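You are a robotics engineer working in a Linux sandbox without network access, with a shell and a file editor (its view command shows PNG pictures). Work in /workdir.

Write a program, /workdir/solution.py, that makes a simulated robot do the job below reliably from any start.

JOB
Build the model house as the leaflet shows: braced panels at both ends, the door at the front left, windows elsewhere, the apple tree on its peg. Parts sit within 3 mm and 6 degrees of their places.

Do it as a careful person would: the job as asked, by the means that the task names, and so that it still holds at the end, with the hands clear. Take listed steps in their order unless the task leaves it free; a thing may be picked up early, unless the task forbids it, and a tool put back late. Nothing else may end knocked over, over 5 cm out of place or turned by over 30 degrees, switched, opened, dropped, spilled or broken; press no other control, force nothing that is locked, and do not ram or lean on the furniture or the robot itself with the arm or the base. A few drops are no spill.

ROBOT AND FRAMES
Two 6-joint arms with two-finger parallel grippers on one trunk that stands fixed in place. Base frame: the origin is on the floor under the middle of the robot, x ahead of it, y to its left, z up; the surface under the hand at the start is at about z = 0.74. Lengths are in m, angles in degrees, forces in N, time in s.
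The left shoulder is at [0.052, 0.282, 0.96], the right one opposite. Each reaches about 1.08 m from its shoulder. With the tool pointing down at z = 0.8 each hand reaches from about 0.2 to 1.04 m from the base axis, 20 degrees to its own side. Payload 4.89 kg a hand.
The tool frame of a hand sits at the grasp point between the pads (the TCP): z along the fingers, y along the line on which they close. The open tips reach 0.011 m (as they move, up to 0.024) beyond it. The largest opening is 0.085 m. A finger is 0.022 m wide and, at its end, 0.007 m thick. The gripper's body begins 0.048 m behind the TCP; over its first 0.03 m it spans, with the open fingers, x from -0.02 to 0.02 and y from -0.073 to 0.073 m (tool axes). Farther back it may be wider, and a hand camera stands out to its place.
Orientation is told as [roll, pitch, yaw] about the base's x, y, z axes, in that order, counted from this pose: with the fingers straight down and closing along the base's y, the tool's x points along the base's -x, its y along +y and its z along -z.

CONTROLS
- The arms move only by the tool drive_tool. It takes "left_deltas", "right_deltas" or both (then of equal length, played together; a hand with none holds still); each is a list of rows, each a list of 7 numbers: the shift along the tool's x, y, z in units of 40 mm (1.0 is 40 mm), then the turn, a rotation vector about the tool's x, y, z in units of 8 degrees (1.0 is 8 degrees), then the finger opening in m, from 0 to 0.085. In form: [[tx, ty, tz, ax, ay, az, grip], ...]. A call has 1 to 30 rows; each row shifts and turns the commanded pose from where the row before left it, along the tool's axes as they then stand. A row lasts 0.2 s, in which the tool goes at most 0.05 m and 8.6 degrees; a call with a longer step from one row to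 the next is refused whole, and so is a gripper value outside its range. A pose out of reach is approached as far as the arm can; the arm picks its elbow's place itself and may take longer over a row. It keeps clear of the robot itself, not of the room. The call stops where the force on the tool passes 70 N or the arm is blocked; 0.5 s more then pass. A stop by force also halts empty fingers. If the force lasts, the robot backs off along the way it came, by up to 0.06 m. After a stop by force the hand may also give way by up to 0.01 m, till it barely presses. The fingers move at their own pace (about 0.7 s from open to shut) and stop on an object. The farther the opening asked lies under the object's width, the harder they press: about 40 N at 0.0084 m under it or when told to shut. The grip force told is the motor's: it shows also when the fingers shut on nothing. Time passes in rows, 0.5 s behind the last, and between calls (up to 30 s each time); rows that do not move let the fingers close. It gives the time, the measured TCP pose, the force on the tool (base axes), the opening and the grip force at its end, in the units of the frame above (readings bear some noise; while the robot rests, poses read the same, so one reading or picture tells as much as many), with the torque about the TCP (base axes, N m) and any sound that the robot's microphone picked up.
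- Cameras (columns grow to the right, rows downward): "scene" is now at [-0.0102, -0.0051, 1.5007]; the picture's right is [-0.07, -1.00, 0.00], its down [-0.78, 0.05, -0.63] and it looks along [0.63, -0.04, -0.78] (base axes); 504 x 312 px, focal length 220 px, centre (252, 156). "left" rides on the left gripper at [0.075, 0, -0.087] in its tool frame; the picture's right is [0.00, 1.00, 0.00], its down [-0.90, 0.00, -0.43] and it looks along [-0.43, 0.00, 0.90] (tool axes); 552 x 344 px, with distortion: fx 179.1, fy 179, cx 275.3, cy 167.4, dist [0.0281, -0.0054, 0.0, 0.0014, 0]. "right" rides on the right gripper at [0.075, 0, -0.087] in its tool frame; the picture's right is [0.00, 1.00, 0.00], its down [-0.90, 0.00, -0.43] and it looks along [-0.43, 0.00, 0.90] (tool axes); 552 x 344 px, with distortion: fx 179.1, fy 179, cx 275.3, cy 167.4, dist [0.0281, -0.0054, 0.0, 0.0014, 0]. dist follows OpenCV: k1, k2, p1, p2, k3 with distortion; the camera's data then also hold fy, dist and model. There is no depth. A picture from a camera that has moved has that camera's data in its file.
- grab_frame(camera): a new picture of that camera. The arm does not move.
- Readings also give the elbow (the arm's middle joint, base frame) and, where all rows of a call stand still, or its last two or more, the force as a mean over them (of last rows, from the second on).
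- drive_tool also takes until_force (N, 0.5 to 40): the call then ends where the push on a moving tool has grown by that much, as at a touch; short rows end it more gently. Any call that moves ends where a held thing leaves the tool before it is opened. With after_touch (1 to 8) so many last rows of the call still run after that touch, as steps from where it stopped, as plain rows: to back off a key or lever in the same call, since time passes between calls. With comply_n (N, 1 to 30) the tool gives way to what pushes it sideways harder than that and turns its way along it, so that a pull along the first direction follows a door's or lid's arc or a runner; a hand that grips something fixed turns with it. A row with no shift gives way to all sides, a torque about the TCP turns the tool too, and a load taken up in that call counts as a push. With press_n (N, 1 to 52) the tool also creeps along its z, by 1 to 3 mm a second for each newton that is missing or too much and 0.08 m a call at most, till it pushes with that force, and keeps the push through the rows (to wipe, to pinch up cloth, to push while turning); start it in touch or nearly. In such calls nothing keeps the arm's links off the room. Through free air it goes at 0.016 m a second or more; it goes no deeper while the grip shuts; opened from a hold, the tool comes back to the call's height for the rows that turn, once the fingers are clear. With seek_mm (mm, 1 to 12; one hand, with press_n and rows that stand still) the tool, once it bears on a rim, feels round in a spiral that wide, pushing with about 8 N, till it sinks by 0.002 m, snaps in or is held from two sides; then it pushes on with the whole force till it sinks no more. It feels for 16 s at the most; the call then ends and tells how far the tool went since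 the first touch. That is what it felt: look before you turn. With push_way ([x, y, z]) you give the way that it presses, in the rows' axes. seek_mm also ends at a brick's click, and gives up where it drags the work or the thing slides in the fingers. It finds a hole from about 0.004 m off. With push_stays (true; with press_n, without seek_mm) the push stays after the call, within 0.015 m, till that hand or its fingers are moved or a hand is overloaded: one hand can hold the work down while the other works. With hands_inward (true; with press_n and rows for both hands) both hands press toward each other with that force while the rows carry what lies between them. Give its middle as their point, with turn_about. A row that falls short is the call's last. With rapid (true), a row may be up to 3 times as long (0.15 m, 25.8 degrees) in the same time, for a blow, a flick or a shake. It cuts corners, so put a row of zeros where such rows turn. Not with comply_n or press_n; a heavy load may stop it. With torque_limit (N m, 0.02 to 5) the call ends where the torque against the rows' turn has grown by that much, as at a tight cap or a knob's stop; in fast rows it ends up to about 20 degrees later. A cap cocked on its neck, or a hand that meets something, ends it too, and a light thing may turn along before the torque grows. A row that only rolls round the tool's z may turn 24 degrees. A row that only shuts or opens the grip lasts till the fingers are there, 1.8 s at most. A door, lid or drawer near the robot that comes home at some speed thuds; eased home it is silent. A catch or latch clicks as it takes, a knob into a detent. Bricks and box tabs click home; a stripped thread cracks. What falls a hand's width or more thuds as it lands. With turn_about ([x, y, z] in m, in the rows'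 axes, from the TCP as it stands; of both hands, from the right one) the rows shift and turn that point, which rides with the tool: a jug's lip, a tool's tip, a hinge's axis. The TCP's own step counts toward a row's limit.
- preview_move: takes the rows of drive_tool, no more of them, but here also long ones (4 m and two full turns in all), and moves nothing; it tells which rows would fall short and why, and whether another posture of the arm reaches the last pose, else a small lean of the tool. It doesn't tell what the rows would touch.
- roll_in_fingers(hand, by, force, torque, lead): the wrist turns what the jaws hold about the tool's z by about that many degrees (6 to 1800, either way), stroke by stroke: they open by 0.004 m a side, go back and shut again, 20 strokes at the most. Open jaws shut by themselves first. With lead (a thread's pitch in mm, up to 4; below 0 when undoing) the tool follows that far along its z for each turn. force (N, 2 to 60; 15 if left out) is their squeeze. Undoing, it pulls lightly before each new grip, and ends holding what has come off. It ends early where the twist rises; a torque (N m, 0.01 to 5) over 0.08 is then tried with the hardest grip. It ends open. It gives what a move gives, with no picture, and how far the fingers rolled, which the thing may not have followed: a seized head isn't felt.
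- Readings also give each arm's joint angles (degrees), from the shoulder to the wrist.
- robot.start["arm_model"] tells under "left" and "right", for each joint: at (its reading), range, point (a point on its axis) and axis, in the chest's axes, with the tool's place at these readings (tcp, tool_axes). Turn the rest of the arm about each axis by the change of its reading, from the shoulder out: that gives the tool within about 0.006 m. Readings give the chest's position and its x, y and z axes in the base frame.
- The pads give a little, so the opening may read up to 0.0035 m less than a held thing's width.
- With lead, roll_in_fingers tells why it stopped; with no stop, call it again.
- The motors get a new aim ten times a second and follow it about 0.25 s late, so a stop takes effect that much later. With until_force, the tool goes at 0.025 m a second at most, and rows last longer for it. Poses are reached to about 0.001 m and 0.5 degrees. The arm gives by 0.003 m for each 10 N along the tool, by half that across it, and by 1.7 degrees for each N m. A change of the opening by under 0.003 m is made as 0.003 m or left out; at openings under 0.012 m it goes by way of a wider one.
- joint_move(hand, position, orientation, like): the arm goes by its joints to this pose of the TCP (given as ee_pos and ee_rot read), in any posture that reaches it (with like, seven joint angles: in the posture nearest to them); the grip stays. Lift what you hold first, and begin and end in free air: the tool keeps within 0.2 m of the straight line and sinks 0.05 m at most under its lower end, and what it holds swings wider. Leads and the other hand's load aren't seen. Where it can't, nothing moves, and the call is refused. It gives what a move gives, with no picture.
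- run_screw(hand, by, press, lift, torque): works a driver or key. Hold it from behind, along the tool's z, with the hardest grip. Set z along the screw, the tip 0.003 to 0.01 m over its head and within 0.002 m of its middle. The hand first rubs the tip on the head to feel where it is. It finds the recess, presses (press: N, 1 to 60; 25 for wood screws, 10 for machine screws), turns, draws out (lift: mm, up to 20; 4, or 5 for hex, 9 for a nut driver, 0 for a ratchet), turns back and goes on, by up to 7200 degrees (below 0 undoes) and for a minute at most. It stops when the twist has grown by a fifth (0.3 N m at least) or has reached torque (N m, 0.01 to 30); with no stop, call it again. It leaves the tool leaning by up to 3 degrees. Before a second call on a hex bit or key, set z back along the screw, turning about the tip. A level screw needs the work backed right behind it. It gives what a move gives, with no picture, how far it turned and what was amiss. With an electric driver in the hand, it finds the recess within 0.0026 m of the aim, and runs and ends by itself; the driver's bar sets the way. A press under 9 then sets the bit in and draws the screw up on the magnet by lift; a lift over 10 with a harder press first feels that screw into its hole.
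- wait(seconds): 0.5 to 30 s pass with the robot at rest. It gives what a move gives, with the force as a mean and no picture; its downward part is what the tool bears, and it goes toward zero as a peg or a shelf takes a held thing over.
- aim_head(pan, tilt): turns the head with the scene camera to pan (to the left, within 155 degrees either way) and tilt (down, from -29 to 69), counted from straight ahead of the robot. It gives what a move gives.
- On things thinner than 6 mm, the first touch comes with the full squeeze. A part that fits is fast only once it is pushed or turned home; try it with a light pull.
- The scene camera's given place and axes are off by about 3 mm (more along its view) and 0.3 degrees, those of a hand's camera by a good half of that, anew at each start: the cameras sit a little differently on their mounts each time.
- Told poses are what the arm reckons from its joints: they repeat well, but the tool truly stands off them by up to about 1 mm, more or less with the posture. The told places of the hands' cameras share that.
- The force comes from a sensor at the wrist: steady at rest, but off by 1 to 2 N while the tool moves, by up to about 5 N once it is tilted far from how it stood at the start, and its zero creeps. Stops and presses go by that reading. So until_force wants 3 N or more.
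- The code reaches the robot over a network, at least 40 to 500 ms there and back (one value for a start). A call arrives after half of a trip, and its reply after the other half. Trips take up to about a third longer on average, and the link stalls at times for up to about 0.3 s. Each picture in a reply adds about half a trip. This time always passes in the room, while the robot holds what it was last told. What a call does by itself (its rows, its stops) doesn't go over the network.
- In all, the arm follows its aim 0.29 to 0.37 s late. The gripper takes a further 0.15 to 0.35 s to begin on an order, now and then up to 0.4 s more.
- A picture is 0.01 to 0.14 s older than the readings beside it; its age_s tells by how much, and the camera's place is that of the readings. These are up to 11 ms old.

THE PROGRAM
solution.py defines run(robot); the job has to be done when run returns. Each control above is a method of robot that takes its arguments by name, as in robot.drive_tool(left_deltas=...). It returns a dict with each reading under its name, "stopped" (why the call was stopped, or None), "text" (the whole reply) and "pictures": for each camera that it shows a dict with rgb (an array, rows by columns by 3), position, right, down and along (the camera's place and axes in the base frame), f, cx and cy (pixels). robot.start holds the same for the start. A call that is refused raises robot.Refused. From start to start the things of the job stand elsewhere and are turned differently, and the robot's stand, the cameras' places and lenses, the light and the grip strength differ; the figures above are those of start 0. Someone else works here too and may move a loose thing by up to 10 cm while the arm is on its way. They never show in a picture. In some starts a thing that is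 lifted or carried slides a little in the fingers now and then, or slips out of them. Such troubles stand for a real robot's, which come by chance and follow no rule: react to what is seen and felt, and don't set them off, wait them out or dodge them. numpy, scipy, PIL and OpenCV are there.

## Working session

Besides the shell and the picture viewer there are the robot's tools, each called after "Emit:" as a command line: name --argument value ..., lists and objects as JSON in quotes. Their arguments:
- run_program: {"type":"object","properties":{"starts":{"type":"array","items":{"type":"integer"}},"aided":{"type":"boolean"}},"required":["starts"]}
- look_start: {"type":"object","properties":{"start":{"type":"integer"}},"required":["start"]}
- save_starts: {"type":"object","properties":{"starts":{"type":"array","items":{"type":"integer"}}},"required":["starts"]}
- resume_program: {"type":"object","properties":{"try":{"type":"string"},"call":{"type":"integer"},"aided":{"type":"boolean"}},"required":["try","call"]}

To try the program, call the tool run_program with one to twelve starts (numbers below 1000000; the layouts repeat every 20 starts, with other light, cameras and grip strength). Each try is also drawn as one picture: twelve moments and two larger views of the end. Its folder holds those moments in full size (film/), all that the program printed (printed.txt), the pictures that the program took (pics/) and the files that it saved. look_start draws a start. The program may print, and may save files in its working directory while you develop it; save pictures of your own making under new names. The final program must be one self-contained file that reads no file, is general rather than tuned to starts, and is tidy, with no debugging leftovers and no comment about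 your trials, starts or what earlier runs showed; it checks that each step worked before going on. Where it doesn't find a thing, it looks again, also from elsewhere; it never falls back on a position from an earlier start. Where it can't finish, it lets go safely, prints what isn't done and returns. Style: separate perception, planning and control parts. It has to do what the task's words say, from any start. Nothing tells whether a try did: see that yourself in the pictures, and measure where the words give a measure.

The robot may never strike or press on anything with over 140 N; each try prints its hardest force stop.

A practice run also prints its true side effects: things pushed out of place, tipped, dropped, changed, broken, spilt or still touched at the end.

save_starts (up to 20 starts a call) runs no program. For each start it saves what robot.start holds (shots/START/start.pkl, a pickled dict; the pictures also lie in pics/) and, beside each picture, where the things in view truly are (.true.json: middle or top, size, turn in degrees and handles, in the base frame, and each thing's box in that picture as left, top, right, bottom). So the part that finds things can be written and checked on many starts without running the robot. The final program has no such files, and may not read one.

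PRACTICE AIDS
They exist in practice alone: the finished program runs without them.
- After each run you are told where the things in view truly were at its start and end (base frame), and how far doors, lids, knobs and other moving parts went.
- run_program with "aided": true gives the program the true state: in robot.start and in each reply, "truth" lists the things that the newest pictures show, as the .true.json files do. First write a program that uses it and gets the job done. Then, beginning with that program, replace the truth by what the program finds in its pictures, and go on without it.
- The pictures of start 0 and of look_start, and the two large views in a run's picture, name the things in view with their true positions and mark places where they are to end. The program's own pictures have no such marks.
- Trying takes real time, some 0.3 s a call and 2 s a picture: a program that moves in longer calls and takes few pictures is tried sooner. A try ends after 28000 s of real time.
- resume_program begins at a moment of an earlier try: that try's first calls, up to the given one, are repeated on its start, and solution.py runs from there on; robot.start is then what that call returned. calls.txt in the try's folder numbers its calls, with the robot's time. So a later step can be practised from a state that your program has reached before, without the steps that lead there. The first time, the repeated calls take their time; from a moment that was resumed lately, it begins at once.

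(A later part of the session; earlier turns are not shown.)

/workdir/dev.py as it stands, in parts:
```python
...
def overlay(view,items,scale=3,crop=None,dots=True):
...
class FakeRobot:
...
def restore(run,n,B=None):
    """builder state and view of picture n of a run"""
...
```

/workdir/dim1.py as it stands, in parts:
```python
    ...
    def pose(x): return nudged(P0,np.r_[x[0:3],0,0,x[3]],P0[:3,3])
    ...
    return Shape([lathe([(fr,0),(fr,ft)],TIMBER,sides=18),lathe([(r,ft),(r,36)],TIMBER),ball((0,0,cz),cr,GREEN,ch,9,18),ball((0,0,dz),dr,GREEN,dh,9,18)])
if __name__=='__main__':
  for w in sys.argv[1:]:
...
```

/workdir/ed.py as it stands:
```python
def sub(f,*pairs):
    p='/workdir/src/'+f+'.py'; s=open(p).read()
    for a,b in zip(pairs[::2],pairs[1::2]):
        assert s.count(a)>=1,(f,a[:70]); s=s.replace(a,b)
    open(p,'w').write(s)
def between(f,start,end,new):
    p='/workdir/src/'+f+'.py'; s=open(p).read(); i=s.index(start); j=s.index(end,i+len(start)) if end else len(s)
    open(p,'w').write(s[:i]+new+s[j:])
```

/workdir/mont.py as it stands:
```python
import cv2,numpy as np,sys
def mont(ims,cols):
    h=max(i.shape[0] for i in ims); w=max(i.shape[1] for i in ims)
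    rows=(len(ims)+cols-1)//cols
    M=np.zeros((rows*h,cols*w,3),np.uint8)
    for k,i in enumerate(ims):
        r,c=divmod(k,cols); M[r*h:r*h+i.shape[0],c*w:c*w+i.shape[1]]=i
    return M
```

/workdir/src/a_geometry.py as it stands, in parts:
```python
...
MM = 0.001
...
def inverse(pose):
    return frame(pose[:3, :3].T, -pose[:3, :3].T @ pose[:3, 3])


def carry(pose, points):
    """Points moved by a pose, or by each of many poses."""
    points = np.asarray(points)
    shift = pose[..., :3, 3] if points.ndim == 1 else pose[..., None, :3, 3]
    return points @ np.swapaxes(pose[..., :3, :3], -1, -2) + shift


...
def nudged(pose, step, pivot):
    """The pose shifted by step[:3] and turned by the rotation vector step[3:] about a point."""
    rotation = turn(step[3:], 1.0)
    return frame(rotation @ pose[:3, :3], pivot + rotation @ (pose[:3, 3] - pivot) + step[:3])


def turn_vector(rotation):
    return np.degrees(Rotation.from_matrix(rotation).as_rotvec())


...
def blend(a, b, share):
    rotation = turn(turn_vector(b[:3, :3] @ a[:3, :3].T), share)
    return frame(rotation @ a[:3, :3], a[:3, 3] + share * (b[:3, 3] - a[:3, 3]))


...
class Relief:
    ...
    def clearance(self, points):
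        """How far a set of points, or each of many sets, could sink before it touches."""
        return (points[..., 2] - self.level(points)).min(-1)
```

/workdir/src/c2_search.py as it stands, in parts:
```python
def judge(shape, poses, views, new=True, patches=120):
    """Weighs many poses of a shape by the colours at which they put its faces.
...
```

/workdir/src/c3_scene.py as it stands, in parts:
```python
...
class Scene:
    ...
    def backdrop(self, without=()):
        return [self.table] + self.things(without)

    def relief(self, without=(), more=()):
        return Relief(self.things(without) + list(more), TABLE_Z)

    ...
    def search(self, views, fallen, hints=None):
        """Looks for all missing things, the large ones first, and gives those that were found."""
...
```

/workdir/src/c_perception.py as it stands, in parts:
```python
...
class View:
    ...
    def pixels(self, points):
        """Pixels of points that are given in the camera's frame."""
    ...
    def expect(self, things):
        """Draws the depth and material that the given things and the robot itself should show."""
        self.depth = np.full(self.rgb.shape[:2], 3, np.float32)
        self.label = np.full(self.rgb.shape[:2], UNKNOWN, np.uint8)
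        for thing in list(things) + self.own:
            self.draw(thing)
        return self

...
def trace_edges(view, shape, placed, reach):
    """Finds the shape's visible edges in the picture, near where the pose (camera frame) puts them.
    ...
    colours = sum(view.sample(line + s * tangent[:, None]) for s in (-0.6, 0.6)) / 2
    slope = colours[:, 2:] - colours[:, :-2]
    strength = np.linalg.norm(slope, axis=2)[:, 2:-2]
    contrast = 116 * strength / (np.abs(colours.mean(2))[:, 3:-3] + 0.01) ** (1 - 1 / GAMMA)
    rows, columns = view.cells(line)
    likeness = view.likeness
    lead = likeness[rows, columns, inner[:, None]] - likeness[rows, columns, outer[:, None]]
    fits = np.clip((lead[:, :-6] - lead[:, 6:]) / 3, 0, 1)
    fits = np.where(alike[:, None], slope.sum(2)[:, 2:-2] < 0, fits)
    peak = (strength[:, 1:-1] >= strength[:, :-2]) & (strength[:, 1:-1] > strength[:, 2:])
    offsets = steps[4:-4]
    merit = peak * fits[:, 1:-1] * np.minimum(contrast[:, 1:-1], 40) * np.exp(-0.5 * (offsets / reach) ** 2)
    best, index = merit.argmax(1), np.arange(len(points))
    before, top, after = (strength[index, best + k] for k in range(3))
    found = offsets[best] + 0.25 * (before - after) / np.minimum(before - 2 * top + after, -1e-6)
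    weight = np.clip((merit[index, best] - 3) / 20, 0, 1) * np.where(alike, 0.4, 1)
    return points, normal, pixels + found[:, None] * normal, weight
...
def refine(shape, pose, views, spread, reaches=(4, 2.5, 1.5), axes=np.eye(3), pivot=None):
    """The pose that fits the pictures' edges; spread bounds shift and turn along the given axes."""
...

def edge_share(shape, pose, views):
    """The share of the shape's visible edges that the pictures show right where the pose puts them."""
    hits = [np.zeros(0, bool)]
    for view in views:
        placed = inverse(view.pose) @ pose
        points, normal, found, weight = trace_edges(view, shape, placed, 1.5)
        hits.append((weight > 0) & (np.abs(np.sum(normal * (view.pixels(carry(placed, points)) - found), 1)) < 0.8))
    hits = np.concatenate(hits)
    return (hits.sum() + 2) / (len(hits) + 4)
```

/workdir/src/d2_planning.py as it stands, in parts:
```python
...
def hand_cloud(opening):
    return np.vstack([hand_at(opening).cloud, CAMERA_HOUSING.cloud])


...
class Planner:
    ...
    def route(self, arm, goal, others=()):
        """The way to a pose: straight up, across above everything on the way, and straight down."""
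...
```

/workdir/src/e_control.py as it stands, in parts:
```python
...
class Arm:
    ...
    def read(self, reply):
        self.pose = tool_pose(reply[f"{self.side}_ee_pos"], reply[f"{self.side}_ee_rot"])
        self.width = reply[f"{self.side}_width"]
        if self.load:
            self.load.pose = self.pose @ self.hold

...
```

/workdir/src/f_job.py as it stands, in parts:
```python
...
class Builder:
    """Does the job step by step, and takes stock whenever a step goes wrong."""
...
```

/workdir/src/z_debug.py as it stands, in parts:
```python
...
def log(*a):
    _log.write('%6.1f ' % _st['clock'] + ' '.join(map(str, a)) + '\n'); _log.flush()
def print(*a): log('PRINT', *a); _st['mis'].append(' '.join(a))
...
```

View /workdir/v/a.png

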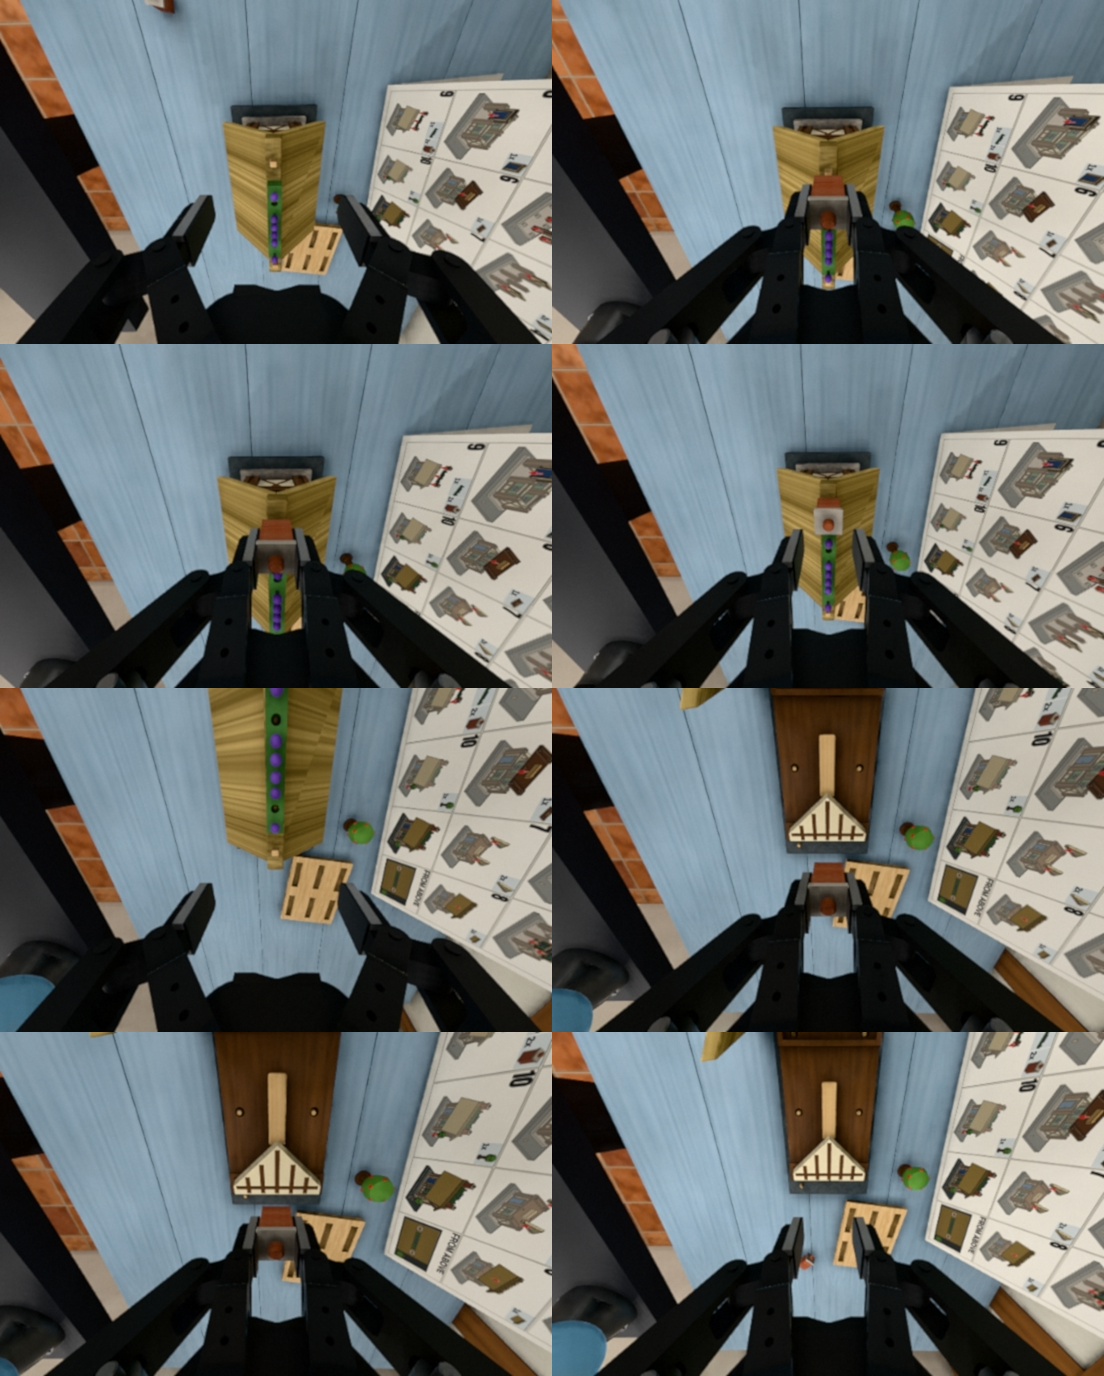

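```bash
cd /workdir && cat > t_g.py <<'EOF'
from dev import *
for run,n in (('011_start0',138),('011_start1',118)):
    B=Builder(FakeRobot(0)); sc=B.scene; nxt=restore(run,n+1).state['arms'][1]; restore(run,n,B); P=B.planner; arm=B.hands.arms[1]
    R=P.route(arm,nxt[0]); rel=sc.relief()
    dense=[blend(a,b,s) for a,b in zip(R,R[1:]) for s in np.linspace(0,1,6)]
    for w in (0.085,nxt[1]): print(run,'opening',w,'least clearance %.1f mm'%(1000*min(rel.clearance(carry(p,hand_cloud(w))) for p in dense[:-12])))
B=Builder(FakeRobot(0)); ims=[]
for run,n in (('011_start1',57),('011_start1',73),('011_start1',77),('011_start1',89),('011_start0',65),('011_start0',66)):
    v=restore(run,n,B); arm=B.hands.arms[v.arm]; v.expect(B.scene.backdrop([arm.load]))
    print(run,n,arm.load.kind.name)
    im=overlay(v,[(arm.load.shape,arm.load.pose)],5,dots=True); raw=overlay(v,[],5)
    ims+=[raw[150*5:290*5,255*5:297*5],im[150*5:290*5,255*5:297*5]]
cv2.imwrite('v/a.png',np.vstack([np.hstack(ims[:6]),np.hstack(ims[6:])]))
EOF
python t_g.py; sed -n '53,63p' runs/011_start1/log.txt | cut -c1-150
```

```text
011_start0 opening 0.085 least clearance 35.4 mm
011_start0 opening 0.0372 least clearance -21.3 mm
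011_start1 opening 0.085 least clearance 33.5 mm
011_start1 opening 0.0367 least clearance -34.0 mm
011_start1 57 braced panel
011_start1 73 braced panel
011_start1 77 window panel
011_start1 89 door panel
011_start0 65 braced panel
011_start0 66 braced panel
 266.4 DO install 3 post right g[ 0.  0. 60.] w22 lean 0>0  p39 real 316
 271.6   follow base True p40 d[-0.0 0.9 0.0|0.0 0.0 0.0] [0.85 1.08] e0.99 TRUE [-0.8  0.3  0. ] y-0 t0
 277.3   follow post True p41 d[-1.6 -0.9 0.0|-0.0 0.0 -0.8] [0.51 0.54] e0.93 TRUE [-0.6 -0.3  0.5] y-0 t0
 288.5   held p42 [ 0.14 -0.14  1.71] [ 0.06  1.   -0.04] w0.0220 [0.63 0.65] e0.80 TRUE [-1.3  0.5  0.5] y-0 t0
 288.5   follow base True p42 d[0.2 0.2 0.0|0.0 0.0 -0.1] [0.69 0.86] e0.98 TRUE [-1.   0.5  0. ] y-0 t0
 292.4   lower d[0.1 -0.2 -3.9|0.2 0.3 -0.4] F [0.2, -0.1, 0.2] [-0.05, 0.04, 0.02]
 292.4   SLID p43 [ 1.21  0.4  -3.61] [0.04 1.72 0.02] w0.0220 [0.56 0.63] e0.59 TRUE [-0.5  0.3  0.8] y0 t0
 292.4   follow base True p43 d[-0.2 0.3 0.0|0.0 0.0 0.0] [0.57 0.72] e0.97 TRUE [-1.3  0.3  0. ] y-0 t0
 295.3   follow base True p44 d[-0.4 -0.4 0.0|0.0 0.0 -0.0] [0.85 1.03] e0.99 TRUE [-0.8 -0.1  0. ] y-0 t0
 295.3   follow post True p44 d[0.9 -0.2 0.2|0.0 -0.1 -0.4] [0.49 0.53] e0.93 TRUE [0.2 0.3 0.3] y0 t0
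 295.3 DO install 4 post right g[ 0.  0. 60.] w22 lean 0>0  p44 real 351
```

View /workdir/v/a.png

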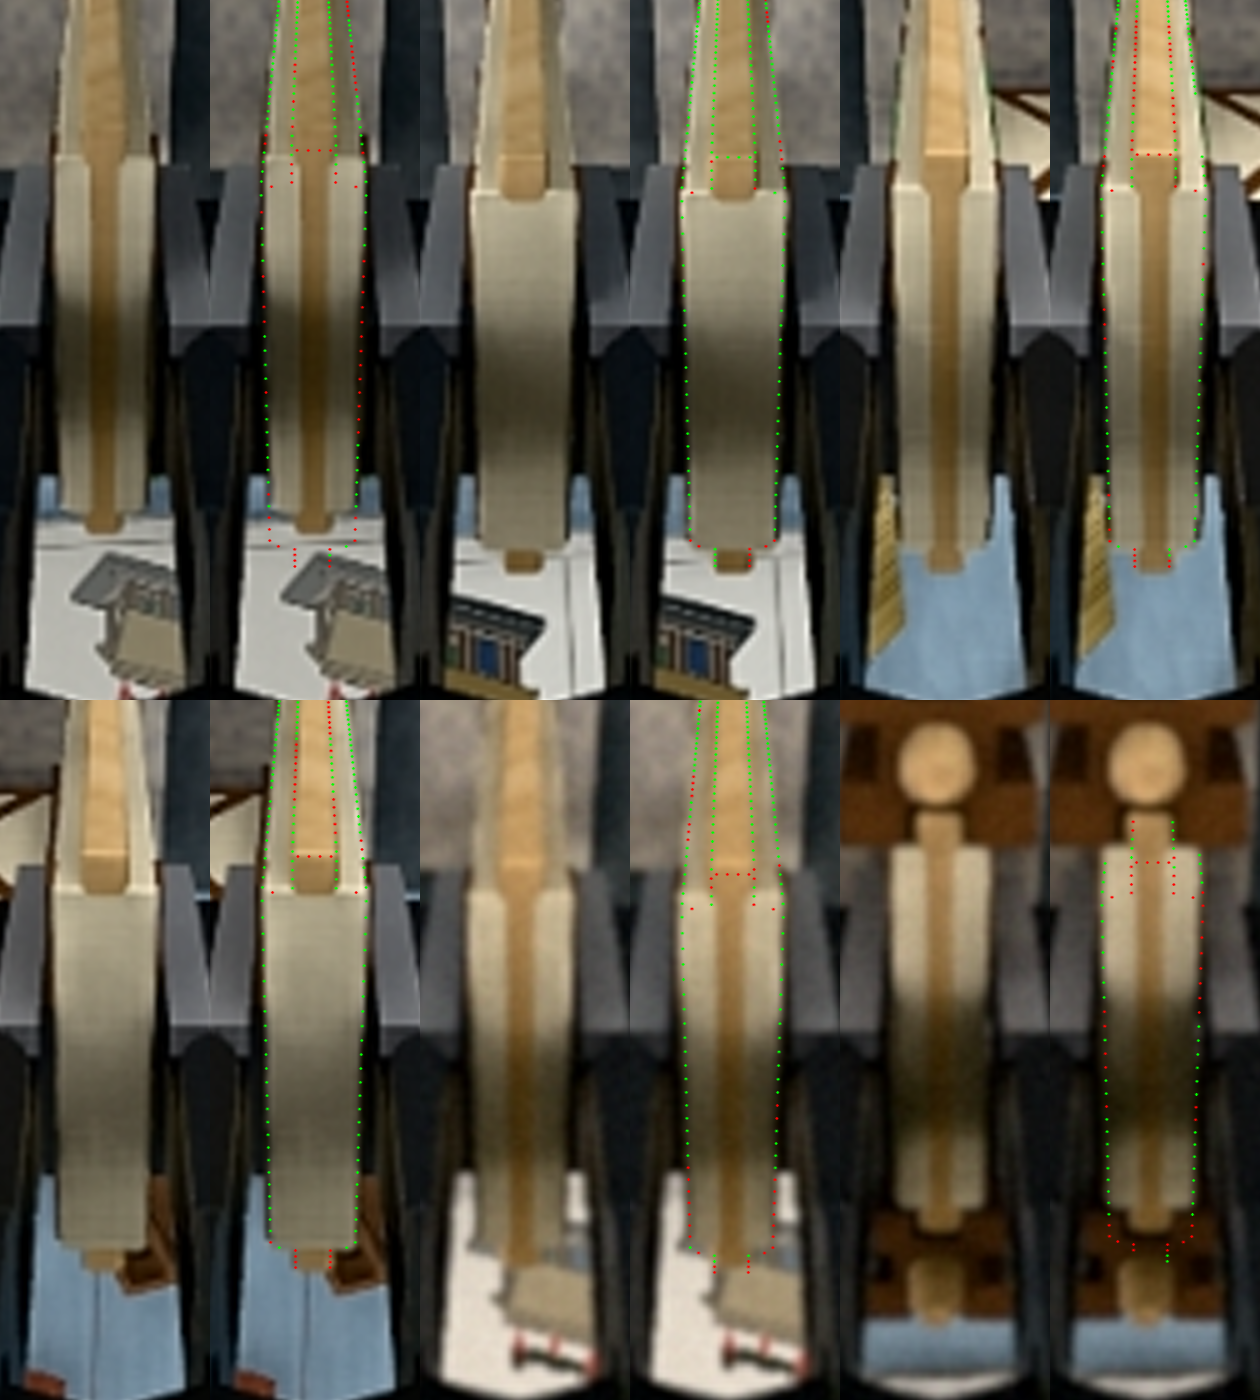

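```bash
cd /workdir && cat > t_held.py <<'EOF'
from dev import *
import re,os
def held_cases(runs):
    out=[]
    for run in runs:
        L=open(f'runs/{run}/log.txt').read().split('\n')
        for i,l in enumerate(L):
            m=re.search(r'(held|SLID) p(\d+)',l)
            if m: out.append((run,int(m[2]),'lower' in L[i-1] or 'CALL' in L[i-1]))
    return out
def load(run,n,B):
    v=restore(run,n,B); arm=B.hands.arms[v.arm]; v.expect(B.scene.backdrop([arm.load])); return v,arm
def true_err(v,th,pose):
    c=carry(pose,th.shape.middle); T=[t for t in v.state['truth'] or [] if {'ridge':'iris'}.get(th.kind.name.split()[0],th.kind.name.split()[0]) in t['name']]
    if not T: return np.full(3,np.nan)
    return (np.array(min(T,key=lambda t:np.linalg.norm(c-t['centre']))['centre'])-c)*1000
if __name__=='__main__':
    B=Builder(FakeRobot(0))
    for run,n in (('011_start1',57),('011_start1',73),('011_start1',77),('011_start0',65),('011_start0',66),('011_start0',82),('011_start1',34)):
        v,arm=load(run,n,B); sh=arm.load.shape; pose=arm.pose@arm.hold; axes=arm.pose[:3,:3]; pads=carry(arm.pose,[0,0,.008]); t=time.time(); R=[]
        for dz in range(-6,19,3):
            for an in (-6,0,6):
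                p0=nudged(pose,np.concatenate([dz*MM*axes[:,2],an*axes[:,1]]),pads)
                p=refine(sh,p0,[v],[MM,.25*MM,2*MM,.2,2,.2],(3,2,1.5),axes,pads)[0]
                R.append((edge_share(sh,p,[v]),judge(sh,p,[v],patches=1500)[0],*(axes.T@(p[:3,3]-pose[:3,3])*1000),(axes.T@turn_vector(p[:3,:3]@pose[:3,:3].T))[1],true_err(v,arm.load,p)[2]))
        R=np.array(R); print(run,n,arm.load.kind.name,'%.1fs'%(time.time()-t),'true',true_err(v,arm.load,pose)); print(R[np.argsort(-R[:,0])][:6])
EOF
python t_held.py
```

```text
011_start1 57 braced panel 0.3s true [ 0.07  0.2  -5.55]
[[ 0.86  0.18 -0.58 -0.16  5.45 -0.4  -0.1 ]
 [ 0.86  0.17 -0.05 -0.18  4.37  0.58 -1.17]
 [ 0.85  0.17 -0.42 -0.15  5.17 -0.54 -0.38]
 [ 0.85  0.18 -0.52 -0.16  5.33 -0.5  -0.22]
 [ 0.84  0.18 -1.17 -0.16  8.09 -0.1   2.54]
 [ 0.83  0.18  0.25 -0.16  3.38  0.58 -2.17]]
011_start1 73 braced panel 0.3s true [-0.72  0.36  0.25]
[[ 0.94  0.24 -3.31 -0.08  0.14 -4.11  0.47]
 [ 0.94  0.24 -2.3   0.05 -1.24 -2.35 -0.96]
 [ 0.93  0.24 -2.96 -0.1  -0.06 -3.89  0.26]
 [ 0.93  0.26 -0.02  0.1  -0.55 -0.48 -0.3 ]
 [ 0.92  0.26  0.07  0.1  -0.12 -0.22  0.13]
 [ 0.92  0.26 -0.09  0.1   0.58 -0.06  0.83]]
011_start1 77 window panel 0.3s true [-0.86 -0.76 -0.05]
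[[ 0.93  0.17 -0.4   0.24  0.97 -0.41  0.92]
 [ 0.92  0.17 -0.33  0.25  0.73 -0.45  0.68]
 [ 0.92  0.17 -0.29  0.23  0.61 -0.47  0.56]
 [ 0.92  0.16 -0.37  0.26  0.42 -0.63  0.38]
 [ 0.92  0.17 -0.11  0.28 -0.66 -0.86 -0.71]
 [ 0.91  0.18  0.57  0.31 -0.42  1.28 -0.46]]
011_start0 65 braced panel 0.3s true [-2.38 -0.75  0.25]
[[ 0.86  0.17  1.76  0.05  0.27  1.73  0.53]
 [ 0.85  0.15 -2.35  0.01 -0.19 -3.12  0.11]
 [ 0.85  0.17  1.81  0.04  0.15  1.68  0.42]
 [ 0.83  0.16  2.16  0.03  0.19  3.05  0.48]
 [ 0.83  0.16  2.08  0.05  0.36  3.15  0.66]
 [ 0.83  0.16  2.41 -0.02 -1.5   2.19 -1.23]]
011_start0 66 braced panel 0.2s true [-1.81 -0.1  -5.33]
[[ 0.89  0.04 -3.35 -0.15  5.6  -4.78  0.38]
 [ 0.88  0.04 -4.9  -0.15  6.42 -5.69  1.25]
 [ 0.87  0.04 -3.97 -0.15  5.95 -5.1   0.75]
 [ 0.81  0.04 -4.78 -0.14  3.75 -6.06 -1.4 ]
 [ 0.76  0.05 -0.13 -0.15  5.12 -0.41 -0.21]
 [ 0.76  0.05 -0.76 -0.16  5.52 -0.7   0.2 ]]
011_start0 82 braced panel 0.3s true [-3.13  0.17 -7.45]
[[ 0.8   0.18  1.67  0.05  8.    1.55  0.56]
 [ 0.79  0.18  1.77  0.07  7.94  1.76  0.5 ]
 [ 0.78  0.16 -3.73  0.2   9.66 -4.72  2.32]
 [ 0.78  0.18  1.61  0.05  8.14  1.65  0.7 ]
 [ 0.76  0.19  2.14  0.11  8.25  3.48  0.86]
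 [ 0.75  0.16 -3.47  0.14  9.35 -4.79  2.01]]
011_start1 34 post 0.3s true [ -0.7   -0.26 -10.97]
[[ 0.84  0.51  1.37  0.05 10.65  0.18 -0.33]
 [ 0.8   0.54  2.14  0.05 11.52  1.65  0.56]
 [ 0.8   0.54  1.35 -0.01 11.67  1.07  0.71]
 [ 0.74  0.51  3.89  0.11 12.96  3.6   2.06]
 [ 0.7   0.51  4.47  0.1  12.26  4.56  1.41]
 [ 0.69  0.5   4.82  0.11 13.41  4.89  2.59]]
```

```bash
cd /workdir && python - <<'EOF'
from ed import *
sub('c_perception',"fits = np.where(alike[:, None], slope.sum(2)[:, 2:-2] < 0, fits)","fits = np.where(alike[:, None], np.where(slope.sum(2)[:, 2:-2] < 0, 1, 0.6), fits)")
between('c_perception','def edge_share',None,'''def edge_share(shape, pose, views):
    """The share of the shape's visible edges that the pictures show right where the pose puts them.

    Edges of all directions have the same say, however short they are.
    """
    shown, expected = np.eye(2), 2 * np.eye(2)
    for view in views:
        placed = inverse(view.pose) @ pose
        points, normal, found, weight = trace_edges(view, shape, placed, 1.5)
        hits = (weight > 0) & (np.abs(np.sum(normal * (view.pixels(carry(placed, points)) - found), 1)) < 0.8)
        shown, expected = shown + normal[hits].T @ normal[hits], expected + normal.T @ normal
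    return np.trace(np.linalg.solve(expected, shown)) / 2
''')
EOF
python t_held.py; cat > t_g.py <<'EOF'
from t_held import *
B=Builder(FakeRobot(0)); ims=[]
for run,n in (('011_start1',73),('011_start1',77),('011_start0',65),('011_start2',78),('011_start2',54),('011_start3',60)):
    v,arm=load(run,n,B)
    im=overlay(v,[(arm.load.shape,arm.load.pose)],5,dots=True); raw=overlay(v,[],5)
    ims+=[raw[90*5:280*5,262*5:290*5],im[90*5:280*5,262*5:290*5]]
cv2.imwrite('v/a.png',np.hstack(ims))
EOF
python t_g.py
```

```text
011_start1 57 braced panel 0.2s true [ 0.07  0.2  -5.55]
[[ 0.83  0.18 -0.58 -0.16  5.45 -0.4  -0.1 ]
 [ 0.83  0.17 -0.42 -0.15  5.17 -0.52 -0.38]
 [ 0.83  0.18 -0.52 -0.16  5.34 -0.5  -0.21]
 [ 0.82  0.18  0.24 -0.16  3.39  0.57 -2.16]
 [ 0.78  0.18 -0.35 -0.16  5.37  0.22 -0.18]
 [ 0.78  0.16 -3.22 -0.12  5.75 -4.23  0.29]]
011_start1 73 braced panel 0.2s true [-0.72  0.36  0.25]
[[ 0.93  0.26 -0.02  0.1  -0.55 -0.48 -0.3 ]
 [ 0.93  0.26  0.07  0.1  -0.2  -0.24  0.05]
 [ 0.87  0.26 -0.09  0.1   0.58 -0.06  0.83]
 [ 0.86  0.26 -0.24  0.11  1.18  0.07  1.43]
 [ 0.84  0.26  0.66  0.03 -0.31  1.93 -0.04]
 [ 0.81  0.25  0.69  0.06 -0.54  1.45 -0.28]]
011_start1 77 window panel 0.3s true [-0.86 -0.76 -0.05]
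[[ 0.9   0.17 -0.4   0.25  0.97 -0.41  0.92]
 [ 0.9   0.17 -0.34  0.23  0.8  -0.41  0.75]
 [ 0.9   0.17 -0.35  0.26  0.41 -0.62  0.36]
 [ 0.88  0.17 -0.13  0.27  0.43  0.14  0.38]
 [ 0.88  0.17  0.08  0.28 -0.51 -0.07 -0.56]
 [ 0.87  0.17 -0.1   0.29 -0.7  -0.86 -0.74]]
011_start0 65 braced panel 0.3s true [-2.38 -0.75  0.25]
[[ 0.79  0.17  1.8   0.04  0.16  1.67  0.42]
 [ 0.79  0.16  1.3   0.06  1.5   1.21  1.76]
 [ 0.78  0.16  1.69  0.05  0.3   1.43  0.55]
 [ 0.75  0.16  2.14  0.04  0.2   3.05  0.5 ]
 [ 0.75  0.16  2.09  0.04  0.36  3.16  0.65]
 [ 0.75  0.15 -2.35  0.01 -0.19 -3.12  0.11]]
011_start0 66 braced panel 0.2s true [-1.81 -0.1  -5.33]
[[ 0.88  0.04 -3.35 -0.15  5.6  -4.78  0.38]
 [ 0.88  0.04 -4.9  -0.15  6.42 -5.69  1.25]
 [ 0.87  0.04 -3.97 -0.15  5.95 -5.1   0.75]
 [ 0.77  0.04 -4.78 -0.14  3.75 -6.06 -1.4 ]
 [ 0.76  0.05  1.92 -0.12  4.53  2.28 -0.77]
 [ 0.73  0.06  1.08 -0.14  5.13  1.93 -0.17]]
011_start0 82 braced panel 0.3s true [-3.13  0.17 -7.45]
[[ 0.8   0.19  2.16  0.1   8.24  3.49  0.85]
 [ 0.79  0.19  2.02  0.11  8.37  3.47  0.98]
 [ 0.75  0.18  1.67  0.04  8.01  1.58  0.57]
 [ 0.75  0.18  1.76  0.06  7.95  1.75  0.51]
 [ 0.75  0.18  1.61  0.05  8.14  1.65  0.7 ]
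 [ 0.7   0.17  0.26  0.03 12.3   0.53  4.85]]
011_start1 34 post 0.3s true [ -0.7   -0.26 -10.97]
[[ 0.9   0.52  1.35  0.04 10.9   0.39 -0.08]
 [ 0.89  0.53  1.43  0.03 11.42  0.93  0.45]
 [ 0.86  0.54  1.34 -0.01 11.62  1.02  0.65]
 [ 0.78  0.5   3.71  0.11 12.87  3.38  1.97]
 [ 0.69  0.49  4.79  0.11 13.5   4.87  2.67]
 [ 0.61  0.51  4.46  0.1  12.26  4.55  1.41]]Traceback (most recent call last):
  File "/workdir/t_g.py", line 5, in <module>
    im=overlay(v,[(arm.load.shape,arm.load.pose)],5,dots=True); raw=overlay(v,[],5)
                   ^^^^^^^^^^^^^^
AttributeError: 'NoneType' object has no attribute 'shape'
```

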